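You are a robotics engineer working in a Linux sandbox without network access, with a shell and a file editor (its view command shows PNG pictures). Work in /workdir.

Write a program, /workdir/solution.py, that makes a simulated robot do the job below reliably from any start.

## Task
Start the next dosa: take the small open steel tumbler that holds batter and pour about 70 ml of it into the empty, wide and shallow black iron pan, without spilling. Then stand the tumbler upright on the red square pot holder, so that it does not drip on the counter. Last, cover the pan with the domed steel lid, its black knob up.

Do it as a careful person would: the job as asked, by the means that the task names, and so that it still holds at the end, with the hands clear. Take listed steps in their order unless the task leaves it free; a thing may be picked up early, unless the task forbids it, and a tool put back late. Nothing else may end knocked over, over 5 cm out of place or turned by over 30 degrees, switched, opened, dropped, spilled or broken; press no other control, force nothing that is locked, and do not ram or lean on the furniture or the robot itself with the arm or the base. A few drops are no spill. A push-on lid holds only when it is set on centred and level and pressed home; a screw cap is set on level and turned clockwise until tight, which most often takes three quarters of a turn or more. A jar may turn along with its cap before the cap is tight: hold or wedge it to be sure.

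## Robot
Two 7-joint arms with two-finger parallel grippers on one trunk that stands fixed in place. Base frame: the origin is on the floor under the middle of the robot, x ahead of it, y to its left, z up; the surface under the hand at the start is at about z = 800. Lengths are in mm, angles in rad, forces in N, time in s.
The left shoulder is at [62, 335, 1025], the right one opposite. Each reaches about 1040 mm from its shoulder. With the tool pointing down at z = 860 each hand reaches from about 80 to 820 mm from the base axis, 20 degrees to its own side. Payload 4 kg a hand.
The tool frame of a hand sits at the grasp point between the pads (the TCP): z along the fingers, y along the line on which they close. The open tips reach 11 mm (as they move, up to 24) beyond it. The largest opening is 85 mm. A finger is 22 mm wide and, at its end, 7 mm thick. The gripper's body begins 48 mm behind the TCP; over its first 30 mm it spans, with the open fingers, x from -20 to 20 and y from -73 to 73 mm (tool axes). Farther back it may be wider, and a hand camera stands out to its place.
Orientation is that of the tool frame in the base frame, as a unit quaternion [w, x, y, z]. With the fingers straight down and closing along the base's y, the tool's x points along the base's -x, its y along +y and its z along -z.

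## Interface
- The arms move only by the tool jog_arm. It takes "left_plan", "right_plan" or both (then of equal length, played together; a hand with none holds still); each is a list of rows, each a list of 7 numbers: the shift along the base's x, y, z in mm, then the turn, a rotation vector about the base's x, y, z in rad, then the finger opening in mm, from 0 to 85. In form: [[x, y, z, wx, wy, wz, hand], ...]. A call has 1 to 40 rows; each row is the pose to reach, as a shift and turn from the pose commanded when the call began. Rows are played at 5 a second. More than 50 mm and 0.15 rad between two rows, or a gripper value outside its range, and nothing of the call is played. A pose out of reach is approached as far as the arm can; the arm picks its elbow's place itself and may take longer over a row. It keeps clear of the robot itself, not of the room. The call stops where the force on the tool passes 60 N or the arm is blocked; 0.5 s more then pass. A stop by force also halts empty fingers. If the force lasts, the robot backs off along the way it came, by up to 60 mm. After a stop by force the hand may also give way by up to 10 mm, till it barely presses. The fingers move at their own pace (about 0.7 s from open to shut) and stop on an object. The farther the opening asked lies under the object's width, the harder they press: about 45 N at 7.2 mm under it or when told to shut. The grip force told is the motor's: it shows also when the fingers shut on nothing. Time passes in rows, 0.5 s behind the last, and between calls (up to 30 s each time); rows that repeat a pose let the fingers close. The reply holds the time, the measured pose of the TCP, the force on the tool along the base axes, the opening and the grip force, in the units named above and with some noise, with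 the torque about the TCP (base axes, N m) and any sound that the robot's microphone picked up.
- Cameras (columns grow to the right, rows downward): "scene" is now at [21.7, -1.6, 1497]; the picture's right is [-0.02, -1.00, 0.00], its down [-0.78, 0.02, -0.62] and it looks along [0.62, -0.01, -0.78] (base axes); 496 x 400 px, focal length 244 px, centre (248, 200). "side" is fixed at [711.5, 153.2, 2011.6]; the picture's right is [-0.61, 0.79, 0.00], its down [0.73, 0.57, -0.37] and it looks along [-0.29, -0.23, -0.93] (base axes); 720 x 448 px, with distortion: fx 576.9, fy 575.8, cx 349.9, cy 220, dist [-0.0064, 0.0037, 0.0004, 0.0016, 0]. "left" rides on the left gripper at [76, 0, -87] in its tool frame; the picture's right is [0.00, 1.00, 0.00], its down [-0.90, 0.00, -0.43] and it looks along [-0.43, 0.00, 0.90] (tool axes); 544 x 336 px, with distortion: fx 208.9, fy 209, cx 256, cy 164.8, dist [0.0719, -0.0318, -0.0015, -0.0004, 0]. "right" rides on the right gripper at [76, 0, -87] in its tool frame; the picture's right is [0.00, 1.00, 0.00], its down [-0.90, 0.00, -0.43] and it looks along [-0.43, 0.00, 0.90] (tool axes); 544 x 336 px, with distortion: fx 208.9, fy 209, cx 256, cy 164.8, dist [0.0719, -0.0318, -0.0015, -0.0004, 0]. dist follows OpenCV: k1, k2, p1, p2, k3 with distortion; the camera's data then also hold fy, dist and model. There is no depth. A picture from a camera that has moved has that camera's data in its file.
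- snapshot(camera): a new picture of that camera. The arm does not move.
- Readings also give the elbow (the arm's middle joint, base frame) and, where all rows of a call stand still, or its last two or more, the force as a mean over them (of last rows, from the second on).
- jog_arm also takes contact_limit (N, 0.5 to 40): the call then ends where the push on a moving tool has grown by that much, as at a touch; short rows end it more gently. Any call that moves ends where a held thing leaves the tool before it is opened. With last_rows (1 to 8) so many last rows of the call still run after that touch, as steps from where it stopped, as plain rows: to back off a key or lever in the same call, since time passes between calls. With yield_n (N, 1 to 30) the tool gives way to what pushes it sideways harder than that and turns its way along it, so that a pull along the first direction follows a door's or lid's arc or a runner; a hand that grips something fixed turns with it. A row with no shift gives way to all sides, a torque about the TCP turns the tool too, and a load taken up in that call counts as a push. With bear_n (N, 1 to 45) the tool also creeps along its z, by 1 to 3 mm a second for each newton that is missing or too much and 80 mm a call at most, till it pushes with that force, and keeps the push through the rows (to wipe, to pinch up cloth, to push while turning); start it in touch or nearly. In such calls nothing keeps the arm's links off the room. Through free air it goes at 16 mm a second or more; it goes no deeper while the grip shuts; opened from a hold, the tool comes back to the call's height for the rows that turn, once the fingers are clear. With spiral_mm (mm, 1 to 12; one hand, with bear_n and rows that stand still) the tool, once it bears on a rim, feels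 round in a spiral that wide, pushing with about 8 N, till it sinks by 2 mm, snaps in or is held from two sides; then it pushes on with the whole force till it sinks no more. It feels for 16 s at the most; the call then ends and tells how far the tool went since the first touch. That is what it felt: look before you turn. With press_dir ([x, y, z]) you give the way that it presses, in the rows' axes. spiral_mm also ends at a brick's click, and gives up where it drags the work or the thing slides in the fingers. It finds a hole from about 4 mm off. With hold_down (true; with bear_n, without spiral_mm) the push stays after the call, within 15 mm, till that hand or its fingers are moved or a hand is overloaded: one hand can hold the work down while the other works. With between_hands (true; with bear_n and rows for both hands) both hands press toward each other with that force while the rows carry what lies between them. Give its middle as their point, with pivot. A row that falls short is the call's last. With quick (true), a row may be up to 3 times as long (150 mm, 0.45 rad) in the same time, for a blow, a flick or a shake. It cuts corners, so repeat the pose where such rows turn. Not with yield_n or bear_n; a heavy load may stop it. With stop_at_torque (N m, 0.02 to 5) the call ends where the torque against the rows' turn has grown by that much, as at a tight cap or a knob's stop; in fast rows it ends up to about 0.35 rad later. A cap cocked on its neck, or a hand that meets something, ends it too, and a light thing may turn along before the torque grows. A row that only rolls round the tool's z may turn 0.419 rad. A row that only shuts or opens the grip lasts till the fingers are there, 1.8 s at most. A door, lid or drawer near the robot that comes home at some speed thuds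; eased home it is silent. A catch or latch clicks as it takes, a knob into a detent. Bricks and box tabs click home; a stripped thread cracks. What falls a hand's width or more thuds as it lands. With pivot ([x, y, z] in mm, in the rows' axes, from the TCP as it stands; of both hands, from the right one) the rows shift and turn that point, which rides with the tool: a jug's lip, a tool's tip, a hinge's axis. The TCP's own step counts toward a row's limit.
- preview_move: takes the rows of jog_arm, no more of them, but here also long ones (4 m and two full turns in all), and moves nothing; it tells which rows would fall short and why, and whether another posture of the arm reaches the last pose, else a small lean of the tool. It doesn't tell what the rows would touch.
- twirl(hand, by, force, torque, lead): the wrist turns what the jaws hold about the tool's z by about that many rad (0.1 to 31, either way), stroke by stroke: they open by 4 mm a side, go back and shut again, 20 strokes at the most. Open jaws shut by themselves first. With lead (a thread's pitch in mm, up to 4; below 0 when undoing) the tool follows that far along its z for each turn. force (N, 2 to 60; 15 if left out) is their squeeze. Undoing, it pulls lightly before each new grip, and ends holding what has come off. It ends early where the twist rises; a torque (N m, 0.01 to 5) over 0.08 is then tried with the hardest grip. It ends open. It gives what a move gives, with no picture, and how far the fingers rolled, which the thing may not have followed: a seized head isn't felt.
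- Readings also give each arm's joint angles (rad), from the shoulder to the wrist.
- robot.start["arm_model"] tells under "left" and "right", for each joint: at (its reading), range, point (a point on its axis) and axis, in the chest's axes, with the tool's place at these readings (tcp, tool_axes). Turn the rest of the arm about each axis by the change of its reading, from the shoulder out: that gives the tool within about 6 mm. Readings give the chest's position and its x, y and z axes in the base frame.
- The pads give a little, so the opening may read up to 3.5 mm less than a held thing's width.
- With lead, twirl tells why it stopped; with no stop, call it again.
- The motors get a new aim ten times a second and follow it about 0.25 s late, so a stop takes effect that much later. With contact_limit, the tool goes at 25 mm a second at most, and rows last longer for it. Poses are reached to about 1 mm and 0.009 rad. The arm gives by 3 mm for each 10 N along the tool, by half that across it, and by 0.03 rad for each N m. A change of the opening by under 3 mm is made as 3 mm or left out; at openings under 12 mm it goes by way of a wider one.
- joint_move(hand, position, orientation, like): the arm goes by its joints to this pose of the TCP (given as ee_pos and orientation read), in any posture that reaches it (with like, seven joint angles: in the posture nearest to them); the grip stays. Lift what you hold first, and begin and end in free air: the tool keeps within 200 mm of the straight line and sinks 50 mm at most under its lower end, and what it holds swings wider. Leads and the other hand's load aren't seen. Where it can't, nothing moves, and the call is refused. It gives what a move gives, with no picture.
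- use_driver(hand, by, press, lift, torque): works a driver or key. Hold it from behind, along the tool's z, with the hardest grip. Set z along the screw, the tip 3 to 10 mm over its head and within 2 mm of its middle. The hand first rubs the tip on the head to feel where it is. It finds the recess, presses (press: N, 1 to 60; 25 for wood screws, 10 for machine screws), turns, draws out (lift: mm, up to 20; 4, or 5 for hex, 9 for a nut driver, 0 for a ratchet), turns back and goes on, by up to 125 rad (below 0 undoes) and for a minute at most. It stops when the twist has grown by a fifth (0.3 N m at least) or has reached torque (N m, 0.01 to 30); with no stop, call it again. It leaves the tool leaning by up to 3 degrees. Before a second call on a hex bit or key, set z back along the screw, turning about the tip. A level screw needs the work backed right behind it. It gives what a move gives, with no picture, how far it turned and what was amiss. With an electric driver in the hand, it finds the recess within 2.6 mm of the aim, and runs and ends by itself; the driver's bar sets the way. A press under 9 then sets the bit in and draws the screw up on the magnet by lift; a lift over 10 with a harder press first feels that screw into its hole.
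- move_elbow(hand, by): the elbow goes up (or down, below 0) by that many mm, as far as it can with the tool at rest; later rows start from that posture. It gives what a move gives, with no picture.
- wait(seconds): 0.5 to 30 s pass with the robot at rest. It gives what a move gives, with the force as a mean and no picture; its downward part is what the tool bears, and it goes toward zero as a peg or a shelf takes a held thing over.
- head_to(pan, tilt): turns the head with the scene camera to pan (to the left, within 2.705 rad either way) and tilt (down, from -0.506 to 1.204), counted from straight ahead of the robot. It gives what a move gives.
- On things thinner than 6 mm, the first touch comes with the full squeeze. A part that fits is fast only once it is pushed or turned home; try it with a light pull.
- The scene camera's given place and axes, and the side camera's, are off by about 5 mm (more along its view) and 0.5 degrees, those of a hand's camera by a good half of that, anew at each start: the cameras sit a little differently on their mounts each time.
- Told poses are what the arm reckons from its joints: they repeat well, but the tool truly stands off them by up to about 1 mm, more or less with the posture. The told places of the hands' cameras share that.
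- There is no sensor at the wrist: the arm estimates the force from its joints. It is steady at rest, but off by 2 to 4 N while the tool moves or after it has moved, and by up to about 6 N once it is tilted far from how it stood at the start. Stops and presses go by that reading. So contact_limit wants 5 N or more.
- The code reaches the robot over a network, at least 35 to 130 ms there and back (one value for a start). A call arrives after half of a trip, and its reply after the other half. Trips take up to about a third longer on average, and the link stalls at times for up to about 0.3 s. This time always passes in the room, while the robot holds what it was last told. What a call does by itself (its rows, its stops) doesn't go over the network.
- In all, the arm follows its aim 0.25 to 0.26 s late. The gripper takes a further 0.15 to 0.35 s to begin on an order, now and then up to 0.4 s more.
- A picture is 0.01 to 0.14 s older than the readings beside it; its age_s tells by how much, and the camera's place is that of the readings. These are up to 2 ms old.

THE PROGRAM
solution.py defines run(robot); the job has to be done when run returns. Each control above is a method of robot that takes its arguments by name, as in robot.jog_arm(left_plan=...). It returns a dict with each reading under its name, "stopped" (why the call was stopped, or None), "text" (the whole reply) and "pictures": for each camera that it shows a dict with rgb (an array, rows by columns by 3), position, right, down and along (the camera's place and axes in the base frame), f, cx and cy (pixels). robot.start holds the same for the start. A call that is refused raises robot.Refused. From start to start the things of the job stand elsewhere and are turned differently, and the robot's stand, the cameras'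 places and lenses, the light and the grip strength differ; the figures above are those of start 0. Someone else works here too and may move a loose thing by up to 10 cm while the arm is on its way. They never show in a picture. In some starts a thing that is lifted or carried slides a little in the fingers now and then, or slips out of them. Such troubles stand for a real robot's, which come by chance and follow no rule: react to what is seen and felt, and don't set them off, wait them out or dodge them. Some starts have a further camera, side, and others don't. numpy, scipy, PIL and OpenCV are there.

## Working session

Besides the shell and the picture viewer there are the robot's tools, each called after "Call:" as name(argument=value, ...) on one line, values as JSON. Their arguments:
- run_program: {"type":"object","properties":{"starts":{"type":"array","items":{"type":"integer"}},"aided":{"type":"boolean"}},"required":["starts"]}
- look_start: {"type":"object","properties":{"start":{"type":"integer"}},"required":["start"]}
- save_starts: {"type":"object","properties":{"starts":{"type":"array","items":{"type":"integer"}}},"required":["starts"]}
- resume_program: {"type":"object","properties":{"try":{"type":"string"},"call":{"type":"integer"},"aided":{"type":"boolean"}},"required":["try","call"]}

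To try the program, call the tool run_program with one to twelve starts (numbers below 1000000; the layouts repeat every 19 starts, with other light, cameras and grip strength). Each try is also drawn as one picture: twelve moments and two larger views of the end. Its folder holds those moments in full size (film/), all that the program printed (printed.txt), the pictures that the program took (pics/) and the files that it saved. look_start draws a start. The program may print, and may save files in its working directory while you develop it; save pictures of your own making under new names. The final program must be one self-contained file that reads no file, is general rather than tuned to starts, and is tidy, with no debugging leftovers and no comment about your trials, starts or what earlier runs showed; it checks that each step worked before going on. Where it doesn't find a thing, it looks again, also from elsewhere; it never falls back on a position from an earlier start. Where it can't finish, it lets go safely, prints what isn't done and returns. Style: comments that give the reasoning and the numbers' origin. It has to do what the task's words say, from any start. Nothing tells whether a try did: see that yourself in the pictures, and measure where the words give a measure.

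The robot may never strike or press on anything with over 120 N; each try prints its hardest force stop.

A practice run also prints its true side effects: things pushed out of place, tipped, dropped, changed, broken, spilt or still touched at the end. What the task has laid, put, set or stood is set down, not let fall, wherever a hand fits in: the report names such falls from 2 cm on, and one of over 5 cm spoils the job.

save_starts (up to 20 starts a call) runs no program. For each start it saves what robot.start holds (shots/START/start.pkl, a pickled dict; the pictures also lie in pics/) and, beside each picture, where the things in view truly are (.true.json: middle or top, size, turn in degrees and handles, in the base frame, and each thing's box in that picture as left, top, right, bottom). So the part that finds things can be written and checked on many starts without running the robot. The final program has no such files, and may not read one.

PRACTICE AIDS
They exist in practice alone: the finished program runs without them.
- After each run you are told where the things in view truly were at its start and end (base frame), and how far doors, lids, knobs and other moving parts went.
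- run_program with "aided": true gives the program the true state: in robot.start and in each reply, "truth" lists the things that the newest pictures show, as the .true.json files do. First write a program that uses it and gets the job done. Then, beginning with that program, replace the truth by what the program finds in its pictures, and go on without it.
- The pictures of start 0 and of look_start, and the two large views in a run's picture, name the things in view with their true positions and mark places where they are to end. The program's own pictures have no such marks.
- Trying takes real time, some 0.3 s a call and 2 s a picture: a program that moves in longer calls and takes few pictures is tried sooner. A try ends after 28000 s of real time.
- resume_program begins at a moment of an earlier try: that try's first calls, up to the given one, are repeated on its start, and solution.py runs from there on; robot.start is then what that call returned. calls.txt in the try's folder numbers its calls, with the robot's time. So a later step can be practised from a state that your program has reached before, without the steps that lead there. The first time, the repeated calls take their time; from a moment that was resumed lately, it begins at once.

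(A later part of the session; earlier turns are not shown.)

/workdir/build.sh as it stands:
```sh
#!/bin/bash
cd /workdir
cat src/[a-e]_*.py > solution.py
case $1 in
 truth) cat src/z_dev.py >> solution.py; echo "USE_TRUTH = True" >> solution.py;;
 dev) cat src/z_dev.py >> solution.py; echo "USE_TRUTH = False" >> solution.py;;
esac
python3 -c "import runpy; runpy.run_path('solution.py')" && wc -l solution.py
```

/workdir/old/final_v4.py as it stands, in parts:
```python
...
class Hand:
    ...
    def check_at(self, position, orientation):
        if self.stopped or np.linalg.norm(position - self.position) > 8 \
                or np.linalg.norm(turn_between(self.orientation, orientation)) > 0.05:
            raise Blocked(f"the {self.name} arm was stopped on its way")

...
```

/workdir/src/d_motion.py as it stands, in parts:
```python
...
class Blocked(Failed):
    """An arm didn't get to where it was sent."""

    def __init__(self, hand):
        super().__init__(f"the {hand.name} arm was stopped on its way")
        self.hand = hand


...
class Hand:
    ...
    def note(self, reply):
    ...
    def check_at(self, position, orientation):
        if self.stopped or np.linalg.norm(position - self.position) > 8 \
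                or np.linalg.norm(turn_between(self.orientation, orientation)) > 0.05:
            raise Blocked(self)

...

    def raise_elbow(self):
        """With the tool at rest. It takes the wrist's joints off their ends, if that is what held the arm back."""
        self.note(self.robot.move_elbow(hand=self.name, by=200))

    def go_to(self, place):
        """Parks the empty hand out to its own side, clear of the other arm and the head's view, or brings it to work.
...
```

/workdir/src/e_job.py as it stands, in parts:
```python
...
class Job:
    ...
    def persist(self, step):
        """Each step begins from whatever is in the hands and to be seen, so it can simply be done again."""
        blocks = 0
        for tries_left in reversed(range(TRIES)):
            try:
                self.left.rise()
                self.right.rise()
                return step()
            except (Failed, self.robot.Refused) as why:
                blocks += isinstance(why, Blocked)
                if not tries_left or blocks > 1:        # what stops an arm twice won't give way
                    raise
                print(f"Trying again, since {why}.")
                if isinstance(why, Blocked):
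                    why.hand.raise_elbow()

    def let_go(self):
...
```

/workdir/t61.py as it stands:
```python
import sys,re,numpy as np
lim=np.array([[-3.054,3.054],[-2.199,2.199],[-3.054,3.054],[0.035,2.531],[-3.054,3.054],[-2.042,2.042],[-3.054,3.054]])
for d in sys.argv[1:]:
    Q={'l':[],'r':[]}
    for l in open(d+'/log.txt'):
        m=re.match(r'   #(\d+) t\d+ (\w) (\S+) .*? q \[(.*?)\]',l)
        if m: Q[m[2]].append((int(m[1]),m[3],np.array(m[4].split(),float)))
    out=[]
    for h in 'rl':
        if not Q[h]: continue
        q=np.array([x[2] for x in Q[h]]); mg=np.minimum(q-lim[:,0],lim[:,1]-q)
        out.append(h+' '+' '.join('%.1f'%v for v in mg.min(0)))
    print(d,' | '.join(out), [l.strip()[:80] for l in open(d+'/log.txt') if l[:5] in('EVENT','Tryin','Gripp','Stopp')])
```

```bash
cd /workdir && python3 - <<'E'
import re
p='src/d_motion.py'; s=open(p).read()
s=s.replace('''    """An arm didn't get to where it was sent."""

    def __init__(self, hand):
        super().__init__(f"the {hand.name} arm was stopped on its way")
        self.hand = hand
''','''    """An arm didn't get to where it was sent."""
''')
s=s.replace('raise Blocked(self)','raise Blocked(f"the {self.name} arm was stopped on its way")')
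s=s.replace('''    def raise_elbow(self):
        """With the tool at rest. It takes the wrist's joints off their ends, if that is what held the arm back."""
        self.note(self.robot.move_elbow(hand=self.name, by=200))

''','')
open(p,'w').write(s)
p='src/e_job.py'; s=open(p).read()
s=s.replace('''                if isinstance(why, Blocked):
                    why.hand.raise_elbow()
''','')
open(p,'w').write(s)
E
./build.sh && diff old/final_v4.py solution.py; awk 'length>120' solution.py; python3 -m pyflakes solution.py 2>&1 | head; cat src/b_vision.py
```

```text
1091 solution.py
489c489,491
<         self.shoulder = np.array(robot.start["chest position"]) + SHOULDER * [1, self.side, 1]
---
>         self.chest = np.array(robot.start["chest position"])
>         self.shoulder = self.chest + SHOULDER * [1, self.side, 1]
>         self.model = {key: np.array(value) for key, value in robot.start["arm_model"][name].items()}
568,569c570,579
<     def swing(self, position, orientation):
<         """Takes the empty hand to a pose by its joints, with the elbow up and the wrist's rolls in mid range.
---
>     def pose_at(self, angles):
>         """The tool's pose for joint angles, by the arm model."""
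>         position, orientation = self.model["tcp"], self.model["tool_axes"].T
>         for point, axis, by in reversed(list(zip(self.model["point"], self.model["axis"], angles - self.model["at"]))):
>             swing = turn(axis * by)
>             position, orientation = point + swing @ (position - point), swing @ orientation
>         return self.chest + position, orientation
> 
>     def posture_for(self, position, orientation):
>         """The joint angles for a pose, with the elbow on top and the last joint in mid range.
571c581
<         From that posture the arm can carry and pour without running into a joint's end.
---
>         Left to itself, the arm may choose a flipped wrist, whose last joint runs out of travel in pouring.
572a583,587
>         def misses(angles):
>             reached, facing = self.pose_at(angles)
>             return np.hstack([(reached - position) / TOOL_LENGTH, turn_between(orientation, facing),
>                               angles[2], 0.01 * (angles - usual)])
> 
574,575c589,593
<         bearing = np.arctan2(wrist[1], wrist[0])
<         like = [float(-self.side * bearing), 0.4, 0.0, 2.0, 0.5, -0.7, 0.0]
---
>         usual = np.array([-self.side * np.arctan2(wrist[1], wrist[0]), 0.4, 0.0, 2.0, 0.5, -0.7, 0.0])
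>         return least_squares(misses, usual).x
> 
>     def swing(self, position, orientation):
>         """Takes the empty hand to a pose by its joints, in a posture from which it can carry and pour."""
577,578c595,596
<         reply = self.robot.joint_move(hand=self.name, position=position.tolist(), orientation=[w, x, y, z], like=like)
<         self.note(reply)
---
>         self.note(self.robot.joint_move(hand=self.name, position=position.tolist(), orientation=[w, x, y, z],
>                                         like=self.posture_for(position, orientation).tolist()))
python3.13: No module named pyflakes

# ---------------------------------------------------------------------------------- seeing

BLACK = 12.0        # added to brightness before dividing by it, so that grain in the blacks is no edge


class Picture:
    """A picture with its camera model."""

    def __init__(self, data):
        self.rgb = np.asarray(data["rgb"], np.float32)
        self.position = np.array(data["position"], float)
        self.axes = np.array([data["right"], data["down"], data["along"]], float)
        self.matrix = np.array([[data["f"], 0, data["cx"]], [0, data.get("fy", data["f"]), data["cy"]], [0, 0, 1.0]])
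        self.dist = np.array(data.get("dist", np.zeros(5)), float)

    def project(self, points):
        c = (points - self.position) @ self.axes.T
        depth = np.maximum(c[..., 2], 1.0)
        x, y = c[..., 0] / depth, c[..., 1] / depth
        r2 = np.minimum(x * x + y * y, 3.0)     # the lens polynomial folds back outside the picture
        k1, k2, p1, p2, k3 = self.dist
        gain = 1 + r2 * (k1 + r2 * (k2 + r2 * k3))
        xd = x * gain + 2 * p1 * x * y + p2 * (r2 + 2 * x * x)
        yd = y * gain + 2 * p2 * x * y + p1 * (r2 + 2 * y * y)
        return np.stack([xd, yd], -1) * self.matrix[[0, 1], [0, 1]] + self.matrix[:2, 2]

    def shows(self, pixels, margin=2):
        height, width = self.rgb.shape[:2]
        return np.all((pixels >= margin) & (pixels <= np.array([width, height]) - 1 - margin), -1)

    def slide_to(self, points, z):
        """Moves points along their lines of sight to the height z."""
        ray = points - self.position
        return self.position + ray * ((z - self.position[2]) / ray[..., 2:])

    def sample(self, pixels):
        where = [pixels[..., 1], pixels[..., 0]]
        return np.stack([map_coordinates(self.rgb[..., c], where, order=1, mode="nearest") for c in range(3)], -1)

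    def colours(self, points):
        """The colours at those of the points that are in view."""
        pixels = self.project(points)
        return self.sample(pixels[self.shows(pixels)])

    def brightness(self, points):
        colours = self.colours(points)
        return np.median(colours.mean(-1)) if len(colours) else np.nan

    def sharpness(self, blur, cap):
        """A function that tells how strong an edge shows at points; the cap keeps glints from outweighing all else."""
        grey = cv2.GaussianBlur(np.log(self.rgb.mean(-1) + BLACK), (0, 0), blur)
        slope = np.minimum(np.hypot(*np.gradient(grey)), cap)
        return lambda points: map_coordinates(slope, np.moveaxis(self.project(points), -1, 0)[::-1], order=1)

    def alignment(self):
        """A function that tells how well outlines run along edges. Edges across them count against, so that clutter
        scores nothing. Angles are doubled, which makes light-on-dark and dark-on-light alike."""
        gy, gx = np.gradient(cv2.GaussianBlur(np.log(self.rgb.mean(-1) + BLACK), (0, 0), 1.0))
        edge = (gx + 1j * gy) ** 2
        edge /= np.abs(edge) + 0.015 ** 2

        def score(outlines):
            x, y = np.moveaxis(self.project(outlines), -1, 0)
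            way = np.angle(np.gradient(x + 1j * y, axis=-1))
            return -np.mean(np.real(map_coordinates(edge, [y, x], order=1) * np.exp(-2j * way)), -1)
        return score

    def from_above(self, box, z, step):
        """Redraws the plane at height z as seen from above: the image, its points and which are in view."""
        x, y = np.meshgrid(np.arange(box[0], box[1], step), np.arange(box[2], box[3], step), indexing="ij")
        points = np.stack([x, y, np.full_like(x, z)], -1)
        pixels = self.project(points)
        top = cv2.remap(self.rgb, pixels.astype(np.float32), None, cv2.INTER_LINEAR, borderMode=cv2.BORDER_REPLICATE)
        return top, points, self.shows(pixels)

    def across(self, outline, reach):
        """Colours across a closed outline, inside first: (colours, offsets in px, pixels, outward normals)."""
        pixels = self.project(outline)
        tangent = unit(np.roll(pixels, -1, 0) - np.roll(pixels, 1, 0))
        normal = tangent[:, ::-1] * [1, -1]
        normal *= np.sign(np.sum(normal * (pixels - pixels.mean(0))))
        offsets = np.arange(-reach, reach + 0.01, 0.25)
        strip = self.sample(pixels[:, None] + normal[:, None] * offsets[:, None])
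        return gaussian_filter1d(strip, 0.8, axis=0, mode="wrap"), offsets, pixels, normal


def ring_candidates(picture, box, z, radius, count=6):
    """The likeliest centres of a level ring in the box, each with the share of it that shows as an edge."""
    step = max(1.5, radius / 45)
    pad = radius + 4 * step
    top, points, seen = picture.from_above(np.add(box, [-pad, pad, -pad, pad]), z, step)
    middle = np.array([np.mean(box[:2]), np.mean(box[2:]), z])
    pixel = np.linalg.norm(middle - picture.position) / picture.matrix[0, 0] / step
    # On a log scale an edge is as strong in dim light as in bright.
    top = cv2.GaussianBlur(np.log(top + BLACK), (0, 0), max(1.0, 0.5 * pixel))
    gx, gy = np.gradient(top, axis=(0, 1))
    # Doubling an edge's angle makes light-on-dark and dark-on-light alike. The strength is capped,
    # so that a whole faint ring beats a part of a bright one.
    edge = np.sum((gx + 1j * gy) ** 2, -1) * max(pixel, 1.0) ** 2
    edge = seen * edge / (np.abs(edge) + 0.004)
    size = int(radius / step) + 3
    kx, ky = np.mgrid[-size:size + 1, -size:size + 1]
    band = np.exp(-0.5 * (np.hypot(kx, ky) - radius / step) ** 2)
    kernel = band / band.sum() * np.exp(2j * np.arctan2(ky, kx))
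    score = sum(cv2.filter2D(part(edge).astype(np.float32), -1, part(kernel).astype(np.float32))
                for part in (np.real, np.imag))
    inside = (np.abs(points[..., 0] - middle[0]) <= (box[1] - box[0]) / 2) \
        & (np.abs(points[..., 1] - middle[1]) <= (box[3] - box[2]) / 2)
    peak = inside & (score == maximum_filter(score, int(radius / step / 2))) & (score > 0.05)
    order = np.argsort(-score[peak])[:count]
    return list(zip(points[peak][order], score[peak][order]))


def edge_points(picture, outline, reach):
    """The strongest edge across each point of an outline: (pixels, normals, strength relative to the brightness)."""
    strip, offsets, pixels, normal = picture.across(outline, reach + 1)
    slope = 4 * np.sqrt(np.mean(gaussian_filter1d(strip, 2, axis=1, order=1) ** 2, -1))
    best = 4 + np.argmax((slope * np.exp(-0.5 * (offsets / reach) ** 2))[:, 4:-4], 1)
    before, peak, after = (slope[np.arange(len(best)), best + k] for k in (-1, 0, 1))
    fine = np.clip(0.5 * (before - after) / np.minimum(before - 2 * peak + after, -1e-6), -1, 1)
    strength = peak / (strip.mean((1, 2)) + BLACK) * picture.shows(pixels, reach)
    return pixels + normal * (offsets[best] + 0.25 * fine)[:, None], normal, strength


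def fit_ring(picture, centre, radius, axis=UP, lean_doubt=1e-4, with_knob=False):
    """Refines a ring of known size: its centre, its axis and the share of it that fits an edge.

    The edges decide. Where they leave it open, the height is held to 3 mm and the axis to lean_doubt.
    The lid's knob may join in; its rounded edge is less sure than a rim, so it gets few points.
    """
    sideways = circle(0, 1, axis, 4)[:2] * lean_doubt

    def outlines(p):
        middle, lean = centre + p[:3], unit(axis + p[3:] @ sideways)
        knob = [circle(middle + KNOB_HEIGHT * lean, KNOB_RADIUS, lean, 16)] if with_knob else []
        return [circle(middle, radius, lean)] + knob

    def misses(p):
        return np.sum((picture.project(np.vstack(outlines(p))) - edges) * normal, 1)

    p = np.zeros(5)
    for reach in (4.0, 2.5, 1.5):
        edges, normal, strength = map(np.concatenate, zip(*(edge_points(picture, line, reach) for line in outlines(p))))
        weight = np.clip(strength / 0.04, 0, 1)
        p = least_squares(lambda p: np.append(weight * misses(p), [0.1, 0.3, 0.3] * p[2:]), p,
                          loss="cauchy", f_scale=0.35).x
    return centre + p[:3], unit(axis + p[3:] @ sideways), np.mean((np.abs(misses(p)) < 0.7) & (strength > 0.02))


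def find_ring(picture, box, z, radius, least, looks_right):
    """The centre of the best ring in the box that fits by the least share and looks right, or None."""
    # A camera may sit 5 mm off its told place. From close by that changes a ring's size too much for one search.
    heights = (z, z - 5, z + 5) if picture.position[2] - z < 6 * radius else (z,)
    fits = [fit_ring(picture, centre, radius) for height in heights
            for centre, score in ring_candidates(picture, box, height, radius) if score > 0.6 * least]
    # A ring of another size fits too, but at a wrong distance. A true one is off by less than 4.5 % of that.
    fits = [(share, centre) for centre, _, share in fits if share > least
            and abs(centre[2] - z) < max(12, 0.045 * np.linalg.norm(centre - picture.position)) and looks_right(centre)]
    return max(fits, key=lambda fit: fit[0])[1] if fits else None


def find_tumbler(picture, box, stand, least=0.6):
    """The centre of the tumbler's rim: a ring with bare, light steel inside."""
    def looks_right(centre):
        inside = picture.colours(circle(centre, 0.8 * TUMBLER_RIM))
        red, _, blue = np.median(inside, 0)
        return np.percentile(inside.mean(-1), 25) > 40 and 0.7 < red / max(blue, 1) < 1.9
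    return find_ring(picture, box, stand + TUMBLER_HEIGHT, TUMBLER_RIM, least, looks_right)


def find_lid(picture, box, stand, least=0.4):
    """The centre of the lid's rim: a ring that is bright from its skirt up, with a dark knob over its middle."""
    def looks_right(centre):
        knob = picture.brightness(circle(centre + KNOB_HEIGHT * UP, 0.4 * KNOB_RADIUS))
        return all(knob < 0.6 * picture.brightness(circle(centre + height * UP, share * LID_RIM))
                   for share, height in ((0.965, 0), (0.6, 25)))
    return find_ring(picture, box, stand + LID_RIM_HEIGHT, LID_RIM, least, looks_right)


def find_lid_by_knob(picture, box, stand):
    """Where the lid's rim would be if it hung level under its knob: a dark spot with bright steel all round.

    However askew the lid lies on the pan, its knob stays within 3 mm of the same height.
    """
    places = picture.from_above(box, stand + LID_RIM_HEIGHT + KNOB_HEIGHT, 1.5)[1].reshape(-1, 3)
    knob = places[picture.sharpness(1.0, 0.2)(places[:, None] + circle(0, KNOB_RADIUS, count=60)).mean(1).argmax()]
    steel = picture.colours(circle(knob, 1.5 * KNOB_RADIUS)).mean(-1)
    if len(steel) and picture.brightness(circle(knob, 0.5 * KNOB_RADIUS)) < 0.6 * np.percentile(steel, 15):
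        return knob - KNOB_HEIGHT * UP
    return None


def pan_shades(picture, rim):
    """How bright the wall and the floor are of a pan that has its rim's centre at rim."""
    floor = rim + (DOSA_Z - PAN_RIM_Z) * UP
    return picture.brightness(circle(rim - 5 * UP, PAN_RIM - 7)), picture.brightness(circle(floor, 0.6 * DOSA_RADIUS))


def find_pan(picture, box):
    """The centre of the pan's rim.

    Its wall has at most 0.4 of the picture's brightness and 0.8 of its own floor's. The plate and the
    burners make rings too, but have no such dark wall.
    """
    def looks_right(rim):
        wall, floor = pan_shades(picture, rim)
        return wall < 0.46 * picture.rgb.mean() and wall < 0.87 * floor
    return find_ring(picture, box, PAN_RIM_Z, PAN_RIM, 0.45, looks_right)


def find_filled_pan(picture, box):
    """The same, and more exactly, by the disc of batter in it.

    The batter is 8 times as bright as the wall round it; the white plate is only 2.5 times as bright as the stove.
    """
    def looks_right(dosa):
        wall, floor = pan_shades(picture, dosa + rise)
        return floor > 4 * wall

    rise = (PAN_RIM_Z - DOSA_Z) * UP
    dosa = find_ring(picture, box, DOSA_Z, DOSA_RADIUS, 0.65, looks_right)
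    return None if dosa is None else dosa + rise


def find_holder(picture, box):
    """The middle of the pot holder's top: a red patch of its size, even if something stands before or on it."""
    step = 3.0
    top, points, seen = picture.from_above(np.add(box, [-110, 110, -110, 110]), HOLDER_TOP - 3, step)
    red = seen & (top[..., 0] > 60) & (top[..., 0] > 1.8 * top[..., 1]) & (top[..., 0] > 1.8 * top[..., 2])
    # An opening of 27 mm takes out the holder's loop and the red tongs.
    red = cv2.morphologyEx(red.astype(np.uint8), cv2.MORPH_OPEN, cv2.getStructuringElement(cv2.MORPH_ELLIPSE, (9, 9)))
    count, labels = cv2.connectedComponents(red)
    found = []
    for label in range(1, count):
        patch = points[labels == label][:, :2].astype(np.float32)
        middle, sides, _ = cv2.minAreaRect(patch)
        if len(patch) * step ** 2 > 0.5 * HOLDER_SIDE ** 2 and np.all(np.abs(np.subtract(sides, HOLDER_SIDE)) < 22):
            found.append((len(patch), np.array([*middle, HOLDER_TOP])))
    return max(found, key=lambda patch: patch[0])[1] if found else None


def refit_held(picture, radius, last, guesses, with_knob=False):
    """The best fit from the guesses, each as (score, rim, axis), unless the last known pose fits nearly as well."""
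    guesses = [guess[1:] for guess in sorted(guesses, key=lambda guess: -guess[0])[:6]]
    stayed, *slid = (fit_ring(picture, rim, radius, axis, 0.03, with_knob) for rim, axis in [last, *guesses])
    best = max(slid, key=lambda fit: fit[2])
    return best if best[2] > stayed[2] + 0.07 else stayed


def find_held_tumbler(picture, rim, axis, grasp_point, pads):
    """Refits the held tumbler that was last at rim and axis, as (rim, axis, share that fits).

    Between two pads it can only pivot about their line and slide in their plane; being tapered, up as well as down.
    """
    up, ahead = np.mgrid[-30:36:1.5, -12:12:1.5].reshape(2, -1, 1)
    slides = up * axis + ahead * unit(np.cross(axis, pads))
    alignment = picture.alignment()
    guesses = []
    for angle in rad(np.arange(-24, 25, 3)):
        swing = turn(pads * angle)
        rims = grasp_point + swing @ (rim - grasp_point) + slides
        scores = alignment(rims[:, None] + circle(0, TUMBLER_RIM, swing @ axis, 60))
        guesses.append((scores.max(), rims[scores.argmax()], swing @ axis))
    rim, lean, share = refit_held(picture, TUMBLER_RIM, (rim, axis), guesses)
    return rim, unit(lean - pads * (pads @ (lean - axis))), share


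def find_held_lid(picture, rim, axis, _, pads):
    """The same for the lid, whose knob slides only a little but may roll any way.

    It goes by the far halves of knob and rim. The knob's near side shows three edges, and the hand hides the rim's.
    """
    forward = unit(np.cross(axis, pads))
    up, ahead = np.mgrid[-16:4:1.0, -4:5:1.0].reshape(2, -1, 1)
    knobs = rim + KNOB_HEIGHT * axis + up * np.cross(pads, forward) + ahead * forward
    pivot, roll = rad(np.mgrid[-24:25:1.5, -24:25:1.5]).reshape(2, -1, 1)
    swings = turn(pivot * pads + roll * forward)
    bearings = rad(np.arange(-93, 94, 6))[:, None]
    far_half = np.cos(bearings) * forward + np.sin(bearings) * np.cross(axis, forward)
    rims = (LID_RIM * far_half - KNOB_HEIGHT * axis) @ swings.transpose(0, 2, 1)
    alignment = picture.alignment()
    knob_scores = alignment(knobs[:, None] + KNOB_RADIUS * far_half)
    guesses = []
    for k in np.argsort(-knob_scores)[:40]:
        scores = alignment(knobs[k] + rims) + 0.5 * knob_scores[k]
        lean = swings[scores.argmax()] @ axis
        guesses.append((scores.max(), knobs[k] - KNOB_HEIGHT * lean, lean))
    return refit_held(picture, LID_RIM, (rim, axis), guesses, with_knob=True)
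```

```bash
cd /workdir && cp solution.py old/final_v5.py && cp -r src old/src_v8 && ./build.sh dev && python3 -c "print([(s,s%19) for s in range(163,182)])"
```

```text
1181 solution.py
[(163, 11), (164, 12), (165, 13), (166, 14), (167, 15), (168, 16), (169, 17), (170, 18), (171, 0), (172, 1), (173, 2), (174, 3), (175, 4), (176, 5), (177, 6), (178, 7), (179, 8), (180, 9), (181, 10)]
```

Call:
run_program(starts=[163,164,165,166,167,169,170,171,172,174,175,176], aided=true)

```text
start 163: the program ran to its end; ended at 248 s after 124 calls; force stops 0; side effects: none; picture: runs/041_start163/film.png
truly, at the start (base frame, mm): steel tumbler middle [299.0, 33.0, 848.0], turned -141.0 degrees; iron dosa pan middle [779.0, -79.0, 954.0], turned -101.0 degrees; pot holder middle [432.0, 445.0, 806.0], turned 150.0 degrees; steel pan lid middle [342.0, -221.0, 832.0], turned -92.0 degrees; right burner knob middle [588.0, -74.0, 881.0], turned to 0.0 degrees (shut 0.0, open 170.0); dinner plate middle [649.0, 128.0, 922.0], turned -90.0 degrees; ragi dosa middle [651.0, 131.0, 916.0], its own corners [[620.0, 221.0, 917.0], [557.0, 120.0, 911.0], [661.0, 37.0, 914.0], [745.0, 132.0, 916.0]], 100% lying open; left burner knob middle [588.0, 383.0, 881.0], turned to 0.0 degrees (shut 0.0, open 170.0); oil spoon middle [565.0, -300.0, 807.0], turned 82.0 degrees
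truly, at the end (base frame, mm): steel tumbler middle [445.0, 477.0, 858.0], turned 177.0 degrees; iron dosa pan middle [779.0, -79.0, 954.0], turned -101.0 degrees; pot holder middle [431.0, 444.0, 806.0], turned 150.0 degrees; steel pan lid middle [782.0, -81.0, 993.0], turned -33.0 degrees; lid middle [690.0, -495.0, 1079.0], turned 180.0 degrees
truly, parts that move: right burner knob turns from 0 (shut) to 170 (open) degrees: 0 at the start, 0 to 0 on the way, 0 at the end; left burner knob turns from 0 (shut) to 170 (open) degrees: 0 at the start, 0 to 0 on the way, 0 at the end; middle burner knob turns from 0 (shut) to 170 (open) degrees: 0 at the start, 0 to 0 on the way, 0 at the end; left pot cupboard door turns from 0 (shut) to 108 (open) degrees: 0 at the start, 0 to 0 on the way, 0 at the end; top left drawers drawer slides from 0 (shut) to 475 (open) mm: 0 at the start, 0 to 0 on the way, 0 at the end; right pot cupboard door turns from 0 (shut) to 108 (open) degrees: 0 at the start, 0 to 0 on the way, 0 at the end
MOVED #15 steel tumbler [299.0, 33.0, 848.0] [302.0, 34.0, 848.0]
Poured about 70 ml.
MOVED #97 steel pan lid [342.0, -221.0, 832.0] [347.0, -221.0, 832.0]
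Done: the batter is poured, the tumbler stands on the pot holder and the pan is covered.

start 164: the program ran to its end; ended at 231 s after 121 calls; force stops 0; side effects: none; picture: runs/041_start164/film.png
truly, at the start (base frame, mm): steel tumbler middle [284.0, 94.0, 848.0], turned -159.0 degrees; iron dosa pan middle [779.0, -29.0, 954.0], turned -101.0 degrees; pot holder middle [346.0, 288.0, 806.0], turned -18.0 degrees; steel pan lid middle [346.0, -107.0, 832.0], turned 178.0 degrees; dinner plate middle [649.0, 178.0, 922.0], turned -90.0 degrees; ragi dosa middle [651.0, 181.0, 916.0], its own corners [[620.0, 271.0, 917.0], [557.0, 170.0, 911.0], [661.0, 87.0, 914.0], [745.0, 182.0, 916.0]], 100% lying open; right burner knob middle [588.0, -24.0, 881.0], turned to 0.0 degrees (shut 0.0, open 170.0); left burner knob middle [588.0, 433.0, 881.0], turned to 0.0 degrees (shut 0.0, open 170.0); oil spoon middle [565.0, -250.0, 807.0], turned 82.0 degrees; tongs middle [515.0, -325.0, 815.0], turned -87.0 degrees
truly, at the end (base frame, mm): steel tumbler middle [343.0, 280.0, 858.0], turned -180.0 degrees; iron dosa pan middle [779.0, -29.0, 954.0], turned -101.0 degrees; pot holder middle [346.0, 288.0, 806.0], turned -18.0 degrees; steel pan lid middle [780.0, -30.0, 993.0], turned -114.0 degrees
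truly, parts that move: right burner knob turns from 0 (shut) to 170 (open) degrees: 0 at the start, 0 to 0 on the way, 0 at the end; left burner knob turns from 0 (shut) to 170 (open) degrees: 0 at the start, 0 to 0 on the way, 0 at the end; middle burner knob turns from 0 (shut) to 170 (open) degrees: 0 at the start, 0 to 0 on the way, 0 at the end; left pot cupboard door turns from 0 (shut) to 108 (open) degrees: 0 at the start, 0 to 0 on the way, 0 at the end
Poured about 70 ml.
Trying again, since it found no way there; nothing moved.
Done: the batter is poured, the tumbler stands on the pot holder and the pan is covered.

start 165: the program ran to its end; ended at 242 s after 117 calls; force stops 0; side effects: none; picture: runs/041_start165/film.png
truly, at the start (base frame, mm): steel tumbler middle [280.0, 201.0, 848.0], turned -127.0 degrees; iron dosa pan middle [779.0, -79.0, 954.0], turned -101.0 degrees; pot holder middle [361.0, 373.0, 806.0], turned -4.0 degrees; steel pan lid middle [321.0, -197.0, 832.0], turned 16.0 degrees; dinner plate middle [649.0, 128.0, 922.0], turned -90.0 degrees; ragi dosa middle [651.0, 131.0, 916.0], its own corners [[620.0, 221.0, 917.0], [557.0, 120.0, 911.0], [661.0, 37.0, 914.0], [745.0, 132.0, 916.0]], 100% lying open; right burner knob middle [588.0, -74.0, 881.0], turned to 0.0 degrees (shut 0.0, open 170.0); left burner knob middle [588.0, 383.0, 881.0], turned to 0.0 degrees (shut 0.0, open 170.0)
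truly, at the end (base frame, mm): steel tumbler middle [357.0, 363.0, 858.0], turned -164.0 degrees; iron dosa pan middle [779.0, -79.0, 954.0], turned -101.0 degrees; pot holder middle [361.0, 372.0, 806.0], turned -4.0 degrees; steel pan lid middle [779.0, -80.0, 993.0], turned 84.0 degrees; lid middle [690.0, -495.0, 1079.0], turned 180.0 degrees
truly, parts that move: right burner knob turns from 0 (shut) to 170 (open) degrees: 0 at the start, 0 to 0 on the way, 0 at the end; left burner knob turns from 0 (shut) to 170 (open) degrees: 0 at the start, 0 to 0 on the way, 0 at the end; middle burner knob turns from 0 (shut) to 170 (open) degrees: 0 at the start, 0 to 0 on the way, 0 at the end; left pot cupboard door turns from 0 (shut) to 108 (open) degrees: 0 at the start, 0 to 0 on the way, 0 at the end; right pot cupboard door turns from 0 (shut) to 108 (open) degrees: 0 at the start, 0 to 0 on the way, 0 at the end
Poured about 70 ml.
Done: the batter is poured, the tumbler stands on the pot holder and the pan is covered.

start 166: the program ran to its end; ended at 228 s after 119 calls; force stops 0; side effects: none; picture: runs/041_start166/film.png
truly, at the start (base frame, mm): steel tumbler middle [255.0, 182.0, 848.0], turned -107.0 degrees; iron dosa pan middle [779.0, -79.0, 954.0], turned -101.0 degrees; pot holder middle [449.0, 251.0, 806.0], turned -96.0 degrees; steel pan lid middle [319.0, -98.0, 832.0], turned -84.0 degrees; right burner knob middle [588.0, -75.0, 881.0], turned to 0.0 degrees (shut 0.0, open 170.0); dinner plate middle [650.0, 128.0, 922.0], turned -90.0 degrees; ragi dosa middle [651.0, 131.0, 916.0], its own corners [[620.0, 221.0, 917.0], [557.0, 120.0, 911.0], [661.0, 37.0, 914.0], [745.0, 132.0, 916.0]], 100%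 lying open; left burner knob middle [588.0, 383.0, 881.0], turned to 0.0 degrees (shut 0.0, open 170.0); oil spoon middle [565.0, -300.0, 807.0], turned 82.0 degrees
truly, at the end (base frame, mm): steel tumbler middle [437.0, 252.0, 858.0], turned -138.0 degrees; iron dosa pan middle [779.0, -79.0, 954.0], turned -101.0 degrees; pot holder middle [449.0, 251.0, 806.0], turned -96.0 degrees; steel pan lid middle [780.0, -79.0, 993.0], turned -16.0 degrees; lid middle [690.0, -495.0, 1079.0], turned 180.0 degrees
truly, parts that move: right burner knob turns from 0 (shut) to 170 (open) degrees: 0 at the start, 0 to 0 on the way, 0 at the end; left burner knob turns from 0 (shut) to 170 (open) degrees: 0 at the start, 0 to 0 on the way, 0 at the end; middle burner knob turns from 0 (shut) to 170 (open) degrees: 0 at the start, 0 to 0 on the way, 0 at the end; left pot cupboard door turns from 0 (shut) to 108 (open) degrees: 0 at the start, 0 to 0 on the way, 0 at the end
Poured about 69 ml.
Done: the batter is poured, the tumbler stands on the pot holder and the pan is covered.

start 167: the program ran to its end; ended at 322 s after 154 calls; force stops 0; side effects: none; picture: runs/041_start167/film.png
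truly, at the start (base frame, mm): steel tumbler middle [350.0, 107.0, 848.0], turned 154.0 degrees; iron dosa pan middle [779.0, -79.0, 954.0], turned -101.0 degrees; pot holder middle [447.0, 381.0, 806.0], turned 85.0 degrees; steel pan lid middle [307.0, -167.0, 832.0], turned 70.0 degrees; dinner plate middle [650.0, 128.0, 922.0], turned -90.0 degrees; ragi dosa middle [651.0, 131.0, 916.0], its own corners [[620.0, 221.0, 917.0], [557.0, 120.0, 911.0], [661.0, 37.0, 914.0], [745.0, 132.0, 916.0]], 100% lying open; left burner knob middle [588.0, 383.0, 881.0], turned to 0.0 degrees (shut 0.0, open 170.0); right burner knob middle [588.0, -75.0, 881.0], turned to 0.0 degrees (shut 0.0, open 170.0)
truly, at the end (base frame, mm): steel tumbler middle [458.0, 365.0, 858.0], turned 112.0 degrees; iron dosa pan middle [779.0, -79.0, 954.0], turned -101.0 degrees; pot holder middle [448.0, 381.0, 806.0], turned 84.0 degrees; steel pan lid middle [780.0, -80.0, 993.0], turned 139.0 degrees; lid middle [690.0, -495.0, 1079.0], turned 180.0 degrees
truly, parts that move: left burner knob turns from 0 (shut) to 170 (open) degrees: 0 at the start, 0 to 0 on the way, 0 at the end; right burner knob turns from 0 (shut) to 170 (open) degrees: 0 at the start, 0 to 0 on the way, 0 at the end; middle burner knob turns from 0 (shut) to 170 (open) degrees: 0 at the start, 0 to 0 on the way, 0 at the end; left pot cupboard door turns from 0 (shut) to 108 (open) degrees: 0 at the start, 0 to 0 on the way, 0 at the end
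Trying again, since the tumbler had slid in the fingers and needs a new grip.
Poured about 70 ml.
Done: the batter is poured, the tumbler stands on the pot holder and the pan is covered.

start 169: the program ran to its end; ended at 270 s after 136 calls; force stops 0; side effects: none; picture: runs/041_start169/film.png
truly, at the start (base frame, mm): steel tumbler middle [237.0, 169.0, 848.0], turned 51.0 degrees; iron dosa pan middle [779.0, -79.0, 954.0], turned -101.0 degrees; pot holder middle [398.0, 359.0, 806.0], turned -61.0 degrees; steel pan lid middle [399.0, -74.0, 832.0], turned -83.0 degrees; right burner knob middle [588.0, -75.0, 881.0], turned to 0.0 degrees (shut 0.0, open 170.0); dinner plate middle [650.0, 128.0, 922.0], turned -90.0 degrees; ragi dosa middle [651.0, 131.0, 916.0], its own corners [[620.0, 221.0, 917.0], [557.0, 120.0, 911.0], [661.0, 37.0, 914.0], [745.0, 132.0, 916.0]], 100% lying open
truly, at the end (base frame, mm): steel tumbler middle [387.0, 348.0, 858.0], turned 13.0 degrees; iron dosa pan middle [779.0, -79.0, 954.0], turned -101.0 degrees; pot holder middle [398.0, 359.0, 806.0], turned -61.0 degrees; steel pan lid middle [780.0, -80.0, 993.0], turned -23.0 degrees; lid middle [690.0, -495.0, 1079.0], turned 180.0 degrees
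truly, parts that move: right burner knob turns from 0 (shut) to 170 (open) degrees: 0 at the start, 0 to 0 on the way, 0 at the end; middle burner knob turns from 0 (shut) to 170 (open) degrees: 0 at the start, 0 to 0 on the way, 0 at the end; left burner knob turns from 0 (shut) to 170 (open) degrees: 0 at the start, 0 to 0 on the way, 0 at the end; left pot cupboard door turns from 0 (shut) to 108 (open) degrees: 0 at the start, 0 to 0 on the way, 0 at the end
Poured about 70 ml.
Gripping the lid anew, since it slid in the fingers.
Done: the batter is poured, the tumbler stands on the pot holder and the pan is covered.

start 170: the program ran to its end; ended at 233 s after 117 calls; force stops 0; side effects: none; picture: runs/041_start170/film.png
truly, at the start (base frame, mm): steel tumbler middle [381.0, 135.0, 848.0], turned 179.0 degrees; iron dosa pan middle [779.0, -29.0, 954.0], turned -101.0 degrees; pot holder middle [294.0, 296.0, 806.0], turned 10.0 degrees; steel pan lid middle [296.0, -257.0, 832.0], turned -8.0 degrees; right burner knob middle [588.0, -25.0, 881.0], turned to 0.0 degrees (shut 0.0, open 170.0); dinner plate middle [650.0, 178.0, 922.0], turned -90.0 degrees; ragi dosa middle [651.0, 181.0, 916.0], its own corners [[620.0, 271.0, 917.0], [558.0, 170.0, 911.0], [661.0, 87.0, 914.0], [745.0, 182.0, 916.0]], 100% lying open; oil spoon middle [565.0, -250.0, 807.0], turned 82.0 degrees; tongs middle [515.0, -325.0, 815.0], turned -87.0 degrees
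truly, at the end (base frame, mm): steel tumbler middle [295.0, 276.0, 858.0], turned 171.0 degrees; iron dosa pan middle [779.0, -29.0, 954.0], turned -101.0 degrees; pot holder middle [294.0, 296.0, 806.0], turned 10.0 degrees; steel pan lid middle [778.0, -30.0, 993.0], turned 54.0 degrees
truly, parts that move: right burner knob turns from 0 (shut) to 170 (open) degrees: 0 at the start, 0 to 0 on the way, 0 at the end; middle burner knob turns from 0 (shut) to 170 (open) degrees: 0 at the start, 0 to 0 on the way, 0 at the end; left burner knob turns from 0 (shut) to 170 (open) degrees: 0 at the start, 0 to 0 on the way, 0 at the end; left pot cupboard door turns from 0 (shut) to 108 (open) degrees: 0 at the start, 0 to 0 on the way, 0 at the end; right pot cupboard door turns from 0 (shut) to 108 (open) degrees: 0 at the start, 0 to 0 on the way, 0 at the end
Poured about 70 ml.
Done: the batter is poured, the tumbler stands on the pot holder and the pan is covered.

start 171: the program ran to its end; ended at 230 s after 119 calls; force stops 0; side effects: none; picture: runs/041_start171/film.png
truly, at the start (base frame, mm): steel tumbler middle [438.0, -3.0, 848.0], turned 107.0 degrees; iron dosa pan middle [779.0, -79.0, 954.0], turned -101.0 degrees; pot holder middle [386.0, 297.0, 806.0], turned 159.0 degrees; steel pan lid middle [327.0, -220.0, 832.0], turned 88.0 degrees; right burner knob middle [588.0, -75.0, 881.0], turned to 0.0 degrees (shut 0.0, open 170.0); dinner plate middle [650.0, 128.0, 922.0], turned -90.0 degrees; ragi dosa middle [651.0, 131.0, 916.0], its own corners [[620.0, 221.0, 917.0], [557.0, 120.0, 911.0], [661.0, 37.0, 914.0], [745.0, 132.0, 916.0]], 100% lying open; oil spoon middle [565.0, -300.0, 807.0], turned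 82.0 degrees
truly, at the end (base frame, mm): steel tumbler middle [388.0, 303.0, 858.0], turned 87.0 degrees; iron dosa pan middle [779.0, -79.0, 954.0], turned -101.0 degrees; pot holder middle [386.0, 296.0, 806.0], turned 159.0 degrees; steel pan lid middle [781.0, -80.0, 993.0], turned 149.0 degrees; lid middle [690.0, -495.0, 1079.0], turned 180.0 degrees
truly, parts that move: right burner knob turns from 0 (shut) to 170 (open) degrees: 0 at the start, 0 to 0 on the way, 0 at the end; middle burner knob turns from 0 (shut) to 170 (open) degrees: 0 at the start, 0 to 0 on the way, 0 at the end; left burner knob turns from 0 (shut) to 170 (open) degrees: 0 at the start, 0 to 0 on the way, 0 at the end; right pot cupboard door turns from 0 (shut) to 108 (open) degrees: 0 at the start, 0 to 0 on the way, 0 at the end
MOVED #15 steel tumbler [438.0, -3.0, 848.0] [435.0, -2.0, 848.0]
Poured about 70 ml.
MOVED #98 steel pan lid [327.0, -220.0, 832.0] [330.0, -221.0, 832.0]
Done: the batter is poured, the tumbler stands on the pot holder and the pan is covered.

start 172: the program ran to its end; ended at 233 s after 117 calls; force stops 0; side effects: none; picture: runs/041_start172/film.png
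truly, at the start (base frame, mm): steel tumbler middle [378.0, 98.0, 848.0], turned 4.0 degrees; iron dosa pan middle [779.0, -29.0, 954.0], turned -101.0 degrees; pot holder middle [458.0, 341.0, 806.0], turned -47.0 degrees; steel pan lid middle [322.0, -83.0, 832.0], turned 92.0 degrees; right burner knob middle [588.0, -24.0, 881.0], turned to 0.0 degrees (shut 0.0, open 170.0); dinner plate middle [649.0, 178.0, 922.0], turned -90.0 degrees; ragi dosa middle [651.0, 181.0, 916.0], its own corners [[620.0, 271.0, 917.0], [557.0, 170.0, 911.0], [661.0, 87.0, 914.0], [745.0, 182.0, 916.0]], 100% lying open; oil spoon middle [565.0, -250.0, 807.0], turned 82.0 degrees; tongs middle [515.0, -325.0, 815.0], turned -87.0 degrees
truly, at the end (base frame, mm): steel tumbler middle [456.0, 336.0, 859.0], turned -18.0 degrees; iron dosa pan middle [779.0, -29.0, 954.0], turned -101.0 degrees; pot holder middle [458.0, 341.0, 806.0], turned -47.0 degrees; steel pan lid middle [779.0, -28.0, 993.0], turned 165.0 degrees
truly, parts that move: right burner knob turns from 0 (shut) to 170 (open) degrees: 0 at the start, 0 to 0 on the way, 0 at the end; middle burner knob turns from 0 (shut) to 170 (open) degrees: 0 at the start, 0 to 0 on the way, 0 at the end; left burner knob turns from 0 (shut) to 170 (open) degrees: 0 at the start, 0 to 0 on the way, 0 at the end; left pot cupboard door turns from 0 (shut) to 108 (open) degrees: 0 at the start, 0 to 0 on the way, 0 at the end
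MOVED #15 steel tumbler [378.0, 98.0, 848.0] [375.0, 99.0, 848.0]
Poured about 70 ml.
Done: the batter is poured, the tumbler stands on the pot holder and the pan is covered.

start 174: the program ran to its end; ended at 248 s after 120 calls; force stops 0; side effects: none; picture: runs/041_start174/film.png
truly, at the start (base frame, mm): steel tumbler middle [486.0, 77.0, 848.0], turned 151.0 degrees; iron dosa pan middle [829.0, -79.0, 954.0], turned -101.0 degrees; pot holder middle [455.0, 282.0, 806.0], turned -40.0 degrees; steel pan lid middle [400.0, -253.0, 832.0], turned 1.0 degrees; middle burner knob middle [638.0, 157.0, 881.0], turned to 0.0 degrees (shut 0.0, open 170.0); dinner plate middle [700.0, 128.0, 922.0], turned -90.0 degrees; ragi dosa middle [701.0, 130.0, 916.0], its own corners [[670.0, 221.0, 917.0], [607.0, 120.0, 911.0], [711.0, 37.0, 914.0], [795.0, 132.0, 916.0]], 100% lying open; right burner knob middle [638.0, -75.0, 881.0], turned to 0.0 degrees (shut 0.0, open 170.0)
truly, at the end (base frame, mm): steel tumbler middle [439.0, 278.0, 858.0], turned 135.0 degrees; iron dosa pan middle [829.0, -79.0, 954.0], turned -101.0 degrees; pot holder middle [455.0, 281.0, 806.0], turned -40.0 degrees; steel pan lid middle [830.0, -80.0, 993.0], turned 50.0 degrees
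truly, parts that move: middle burner knob turns from 0 (shut) to 170 (open) degrees: 0 at the start, 0 to 0 on the way, 0 at the end; right burner knob turns from 0 (shut) to 170 (open) degrees: 0 at the start, 0 to 0 on the way, 0 at the end; left burner knob turns from 0 (shut) to 170 (open) degrees: 0 at the start, 0 to 0 on the way, 0 at the end; right pot cupboard door turns from 0 (shut) to 108 (open) degrees: 0 at the start, 0 to 0 on the way, 0 at the end
Poured about 70 ml.
Trying again, since it found no way there; nothing moved.
Done: the batter is poured, the tumbler stands on the pot holder and the pan is covered.

start 175: the program ran to its end; ended at 411 s after 191 calls; force stops 0; side effects: none; picture: runs/041_start175/film.png
truly, at the start (base frame, mm): steel tumbler middle [416.0, -30.0, 848.0], turned -70.0 degrees; iron dosa pan middle [779.0, -79.0, 954.0], turned -101.0 degrees; pot holder middle [399.0, 425.0, 806.0], turned -121.0 degrees; steel pan lid middle [349.0, -290.0, 832.0], turned 179.0 degrees; dinner plate middle [650.0, 128.0, 922.0], turned -90.0 degrees; ragi dosa middle [651.0, 131.0, 916.0], its own corners [[620.0, 221.0, 917.0], [557.0, 120.0, 911.0], [661.0, 37.0, 914.0], [745.0, 132.0, 916.0]], 100% lying open; right burner knob middle [588.0, -75.0, 881.0], turned to 0.0 degrees (shut 0.0, open 170.0)
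truly, at the end (base frame, mm): steel tumbler middle [384.0, 426.0, 858.0], turned -87.0 degrees; iron dosa pan middle [779.0, -79.0, 954.0], turned -101.0 degrees; pot holder middle [399.0, 425.0, 806.0], turned -121.0 degrees; steel pan lid middle [783.0, -81.0, 993.0], turned -137.0 degrees; lid middle [690.0, -495.0, 1079.0], turned 180.0 degrees
truly, parts that move: right burner knob turns from 0 (shut) to 170 (open) degrees: 0 at the start, 0 to 0 on the way, 0 at the end; middle burner knob turns from 0 (shut) to 170 (open) degrees: 0 at the start, 0 to 0 on the way, 0 at the end; left pot cupboard door turns from 0 (shut) to 108 (open) degrees: 0 at the start, 0 to 0 on the way, 0 at the end; left burner knob turns from 0 (shut) to 170 (open) degrees: 0 at the start, 0 to 0 on the way, 0 at the end; right pot cupboard door turns from 0 (shut) to 108 (open) degrees: 0 at the start, 0 to 0 on the way, 0 at the end
Trying again, since the tumbler had slid in the fingers and needs a new grip.
Trying again, since the tumbler had slid in the fingers and needs a new grip.
Poured about 70 ml.
Done: the batter is poured, the tumbler stands on the pot holder and the pan is covered.

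start 176: the program ran to its end; ended at 233 s after 117 calls; force stops 0; side effects: none; picture: runs/041_start176/film.png
truly, at the start (base frame, mm): steel tumbler middle [454.0, 161.0, 848.0], turned 112.0 degrees; iron dosa pan middle [829.0, -29.0, 954.0], turned -101.0 degrees; pot holder middle [396.0, 472.0, 806.0], turned -82.0 degrees; steel pan lid middle [344.0, -69.0, 832.0], turned 175.0 degrees; dinner plate middle [700.0, 178.0, 922.0], turned -90.0 degrees; ragi dosa middle [701.0, 180.0, 916.0], its own corners [[670.0, 271.0, 917.0], [608.0, 170.0, 911.0], [711.0, 87.0, 914.0], [795.0, 182.0, 916.0]], 100% lying open; left burner knob middle [638.0, 433.0, 881.0], turned to 0.0 degrees (shut 0.0, open 170.0); right burner knob middle [638.0, -25.0, 881.0], turned to 0.0 degrees (shut 0.0, open 170.0)
truly, at the end (base frame, mm): steel tumbler middle [386.0, 477.0, 858.0], turned 102.0 degrees; iron dosa pan middle [829.0, -29.0, 954.0], turned -101.0 degrees; pot holder middle [396.0, 470.0, 806.0], turned -82.0 degrees; steel pan lid middle [830.0, -29.0, 993.0], turned -112.0 degrees
truly, parts that move: left burner knob turns from 0 (shut) to 170 (open) degrees: 0 at the start, 0 to 0 on the way, 0 at the end; right burner knob turns from 0 (shut) to 170 (open) degrees: 0 at the start, 0 to 0 on the way, 0 at the end; middle burner knob turns from 0 (shut) to 170 (open) degrees: 0 at the start, 0 to 0 on the way, 0 at the end; left pot cupboard door turns from 0 (shut) to 108 (open) degrees: 0 at the start, 0 to 0 on the way, 0 at the end
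Poured about 70 ml.
Done: the batter is poured, the tumbler stands on the pot holder and the pan is covered.
```

```bash
cd /workdir && python3 t61.py runs/041_* && for s in 164 174; do echo == $s; grep -B8 -A10 "Trying" runs/041_start$s/log.txt | cut -c1-190; done
```

```text
runs/041_start163 r 1.7 1.1 2.6 0.2 0.9 0.7 1.2 | l 2.3 1.4 2.4 0.3 0.9 0.7 1.0 []
runs/041_start164 r 2.1 1.3 2.6 0.2 0.9 0.7 1.2 | l 2.3 1.4 2.4 0.3 0.9 0.7 1.2 ['Trying again, since it found no way there; nothing moved.']
runs/041_start165 r 1.6 1.3 2.5 0.3 0.9 0.6 1.2 | l 1.9 1.4 2.1 0.3 0.9 0.8 0.9 []
runs/041_start166 r 2.1 1.2 2.6 0.1 0.9 0.7 1.2 | l 2.3 1.4 2.4 0.2 0.9 0.8 1.1 []
runs/041_start167 r 1.8 1.2 2.6 0.2 0.9 0.6 1.2 | l 2.3 1.4 2.6 0.3 0.9 0.7 0.8 ['Trying again, since the tumbler had slid in the fingers and needs a new grip.']
runs/041_start169 r 1.8 1.3 2.6 0.3 0.9 0.7 1.2 | l 2.0 1.4 2.3 0.2 0.9 0.8 0.8 ['Gripping the lid anew, since it slid in the fingers.']
runs/041_start170 r 2.2 1.3 2.7 0.2 0.9 0.7 1.2 | l 1.7 1.4 1.9 0.2 0.9 0.8 0.9 []
runs/041_start171 r 1.9 1.4 2.9 0.2 0.9 0.8 1.2 | l 2.3 1.4 2.4 0.3 0.9 0.7 1.0 []
runs/041_start172 r 2.1 1.2 2.5 0.3 0.9 0.7 1.2 | l 2.1 1.4 2.4 0.3 0.9 0.7 0.9 []
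runs/041_start174 r 1.7 1.2 2.6 0.1 0.9 0.7 1.2 | l 2.3 1.3 2.4 0.3 0.9 0.8 1.2 ['Trying again, since it found no way there; nothing moved.']
runs/041_start175 r 1.8 1.1 2.6 0.2 0.9 0.5 1.2 | l 2.0 1.4 2.5 0.2 0.9 0.7 1.2 ['Trying again, since the tumbler had slid in the fingers and needs a new grip.', 'Trying again, since the tumbler had slid in the fingers and needs a new grip.']
runs/041_start176 r 1.6 1.1 2.6 0.2 0.9 0.8 1.2 | l 2.2 1.4 2.4 0.3 0.9 0.8 0.8 []
== 164
   #81 t146 r grip/release/set_down/stand_tumbler [344 276 881] q [ 1.   0.8  0.1  2.   0.7 -0.9 -0.3] ez 1305 gap 85.1  
   #82 t148 r follow/move/release/set_down [336 216 909] q [ 0.9  0.7  0.1  2.2  0.7 -1.  -0.3] ez 1339 gap 85.1  
   #83 t149 r follow/move/release/set_down [337 217 939] q [ 0.9  0.6  0.1  2.1  0.8 -0.9 -0.3] ez 1361 gap 85.1  
   #84 t151 r follow/move/release/set_down [ 330  157 1010] q [ 0.8  0.4  0.1  2.2  1.  -0.9 -0.5] ez 1413 gap 85.1  
   find steel tumbler [-1.8 -0.3  2.5]
   find pot holder [ -6.4 -11.2  -0.5]
   #86 t153 r follow/move/rise/persist [ 330  157 1110] q [ 0.8  0.2  0.1  2.1  1.4 -0.7 -1. ] ez 1439 gap 85.1  
   #87 t157 r go_to/locate/take_lid/cover_pan [ 502 -242 1215] q [-0.2 -0.2  0.   1.9  2.2 -0.9 -1.9] ez 1440 gap 85.1  
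Trying again, since it found no way there; nothing moved.
   #88 t157 r go_to/locate/take_lid/cover_pan [ 502 -242 1215] q [-0.2 -0.2  0.   1.9  2.2 -0.9 -1.9] ez 1440 gap 85.1  
   #89 t165 r go_to/locate/take_lid/cover_pan [ 344 -618 1316] q [-0.8 -0.2  0.   1.4  0.   1.3  0. ] ez 1437 gap 85.1  
   find steel pan lid [4.8 7.  0. ]
   #92 t174 l go_to/close_in/grasp/take_lid [ 502  242 1215] q [-0.3 -0.2 -0.   1.9  2.2 -0.9 -1.9] ez 1440 gap 85.1  
   #93 t178 l close_in/grasp/take_lid/cover_pan [360  22 998] q [ 0.1  0.4  0.   2.2  1.8 -1.1 -0.7] ez 1417 gap 85.1  
   find steel pan lid [ 1.9 -1.5  5.1]
   #95 t182 l follow/move/close_in/grasp [352 -49 906] q [ 0.3  0.6 -0.1  2.2  1.5 -1.  -0.3] ez 1362 gap 85.1  
   find steel pan lid [ 1.7 -1.7  3.7]
   #97 t185 l follow/move/close_in/grasp [349 -97 858] q [ 0.4  0.8 -0.1  2.2  1.3 -0.9 -0.2] ez 1322 gap 85.1  
   find steel pan lid [ 1.7 -2.1  2.6]
== 174
   #81 t155 r follow/move/release/set_down [402 218 921] q [ 1.3  0.8  0.4  2.2  0.1 -1.1 -0.3] ez 1321 gap 85.2  
   #82 t158 r follow/move/release/set_down [370 167 994] q [ 1.3  0.5  0.4  2.4  0.1 -1.  -0.2] ez 1390 gap 85.2  
   find steel tumbler [-2.5 -3.9  3.5]
   find pot holder [-8.  -9.3 -0.5]
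   #84 t160 r follow/move/rise/persist [ 370  167 1110] q [ 1.4  0.2  0.4  2.2  0.2 -0.5 -0.2] ez 1438 gap 85.2  
   #85 t167 r go_to/locate/take_lid/cover_pan [ 502 -242 1215] q [-0.2 -0.2  0.   1.9  2.2 -0.9 -1.9] ez 1440 gap 85.2  
   #86 t175 r go_to/locate/take_lid/cover_pan [ 345 -618 1314] q [-0.8 -0.2  0.   1.4  0.   1.2  0. ] ez 1436 gap 85.2  
   find steel pan lid [-12.8   5.    7.1]
Trying again, since it found no way there; nothing moved.
   find steel pan lid [-12.8   5.    7.1]
   #91 t186 l go_to/close_in/grasp/take_lid [ 502  242 1215] q [-0.3 -0.2 -0.   1.9  2.2 -0.9 -1.9] ez 1440 gap 85.2  
   #92 t191 l close_in/grasp/take_lid/cover_pan [ 359 -129  998] q [ 0.6  0.4 -0.1  2.2  1.  -0.7 -0.5] ez 1420 gap 85.2  
   find steel pan lid [-4.6  1.4  0.9]
   #94 t195 l follow/move/close_in/grasp [ 382 -194  906] q [ 0.8  0.7  0.   2.1  0.7 -0.8 -0.3] ez 1355 gap 85.2  
   find steel pan lid [-4.1  1.2  0.5]
   #96 t198 l follow/move/close_in/grasp [ 394 -239  858] q [ 0.8  0.8  0.   2.   0.7 -0.8 -0.2] ez 1311 gap 85.2  
   find steel pan lid [-3.8  0.2 -0.1]
   #98 t200 l grip/grasp/take_lid/cover_pan [ 394 -239  858] q [ 0.8  0.8  0.   2.   0.7 -0.8 -0.2] ez 1311 gap 33.5  
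   #99 true in hand [-15.   -2.3  25.6] tilt 0
```

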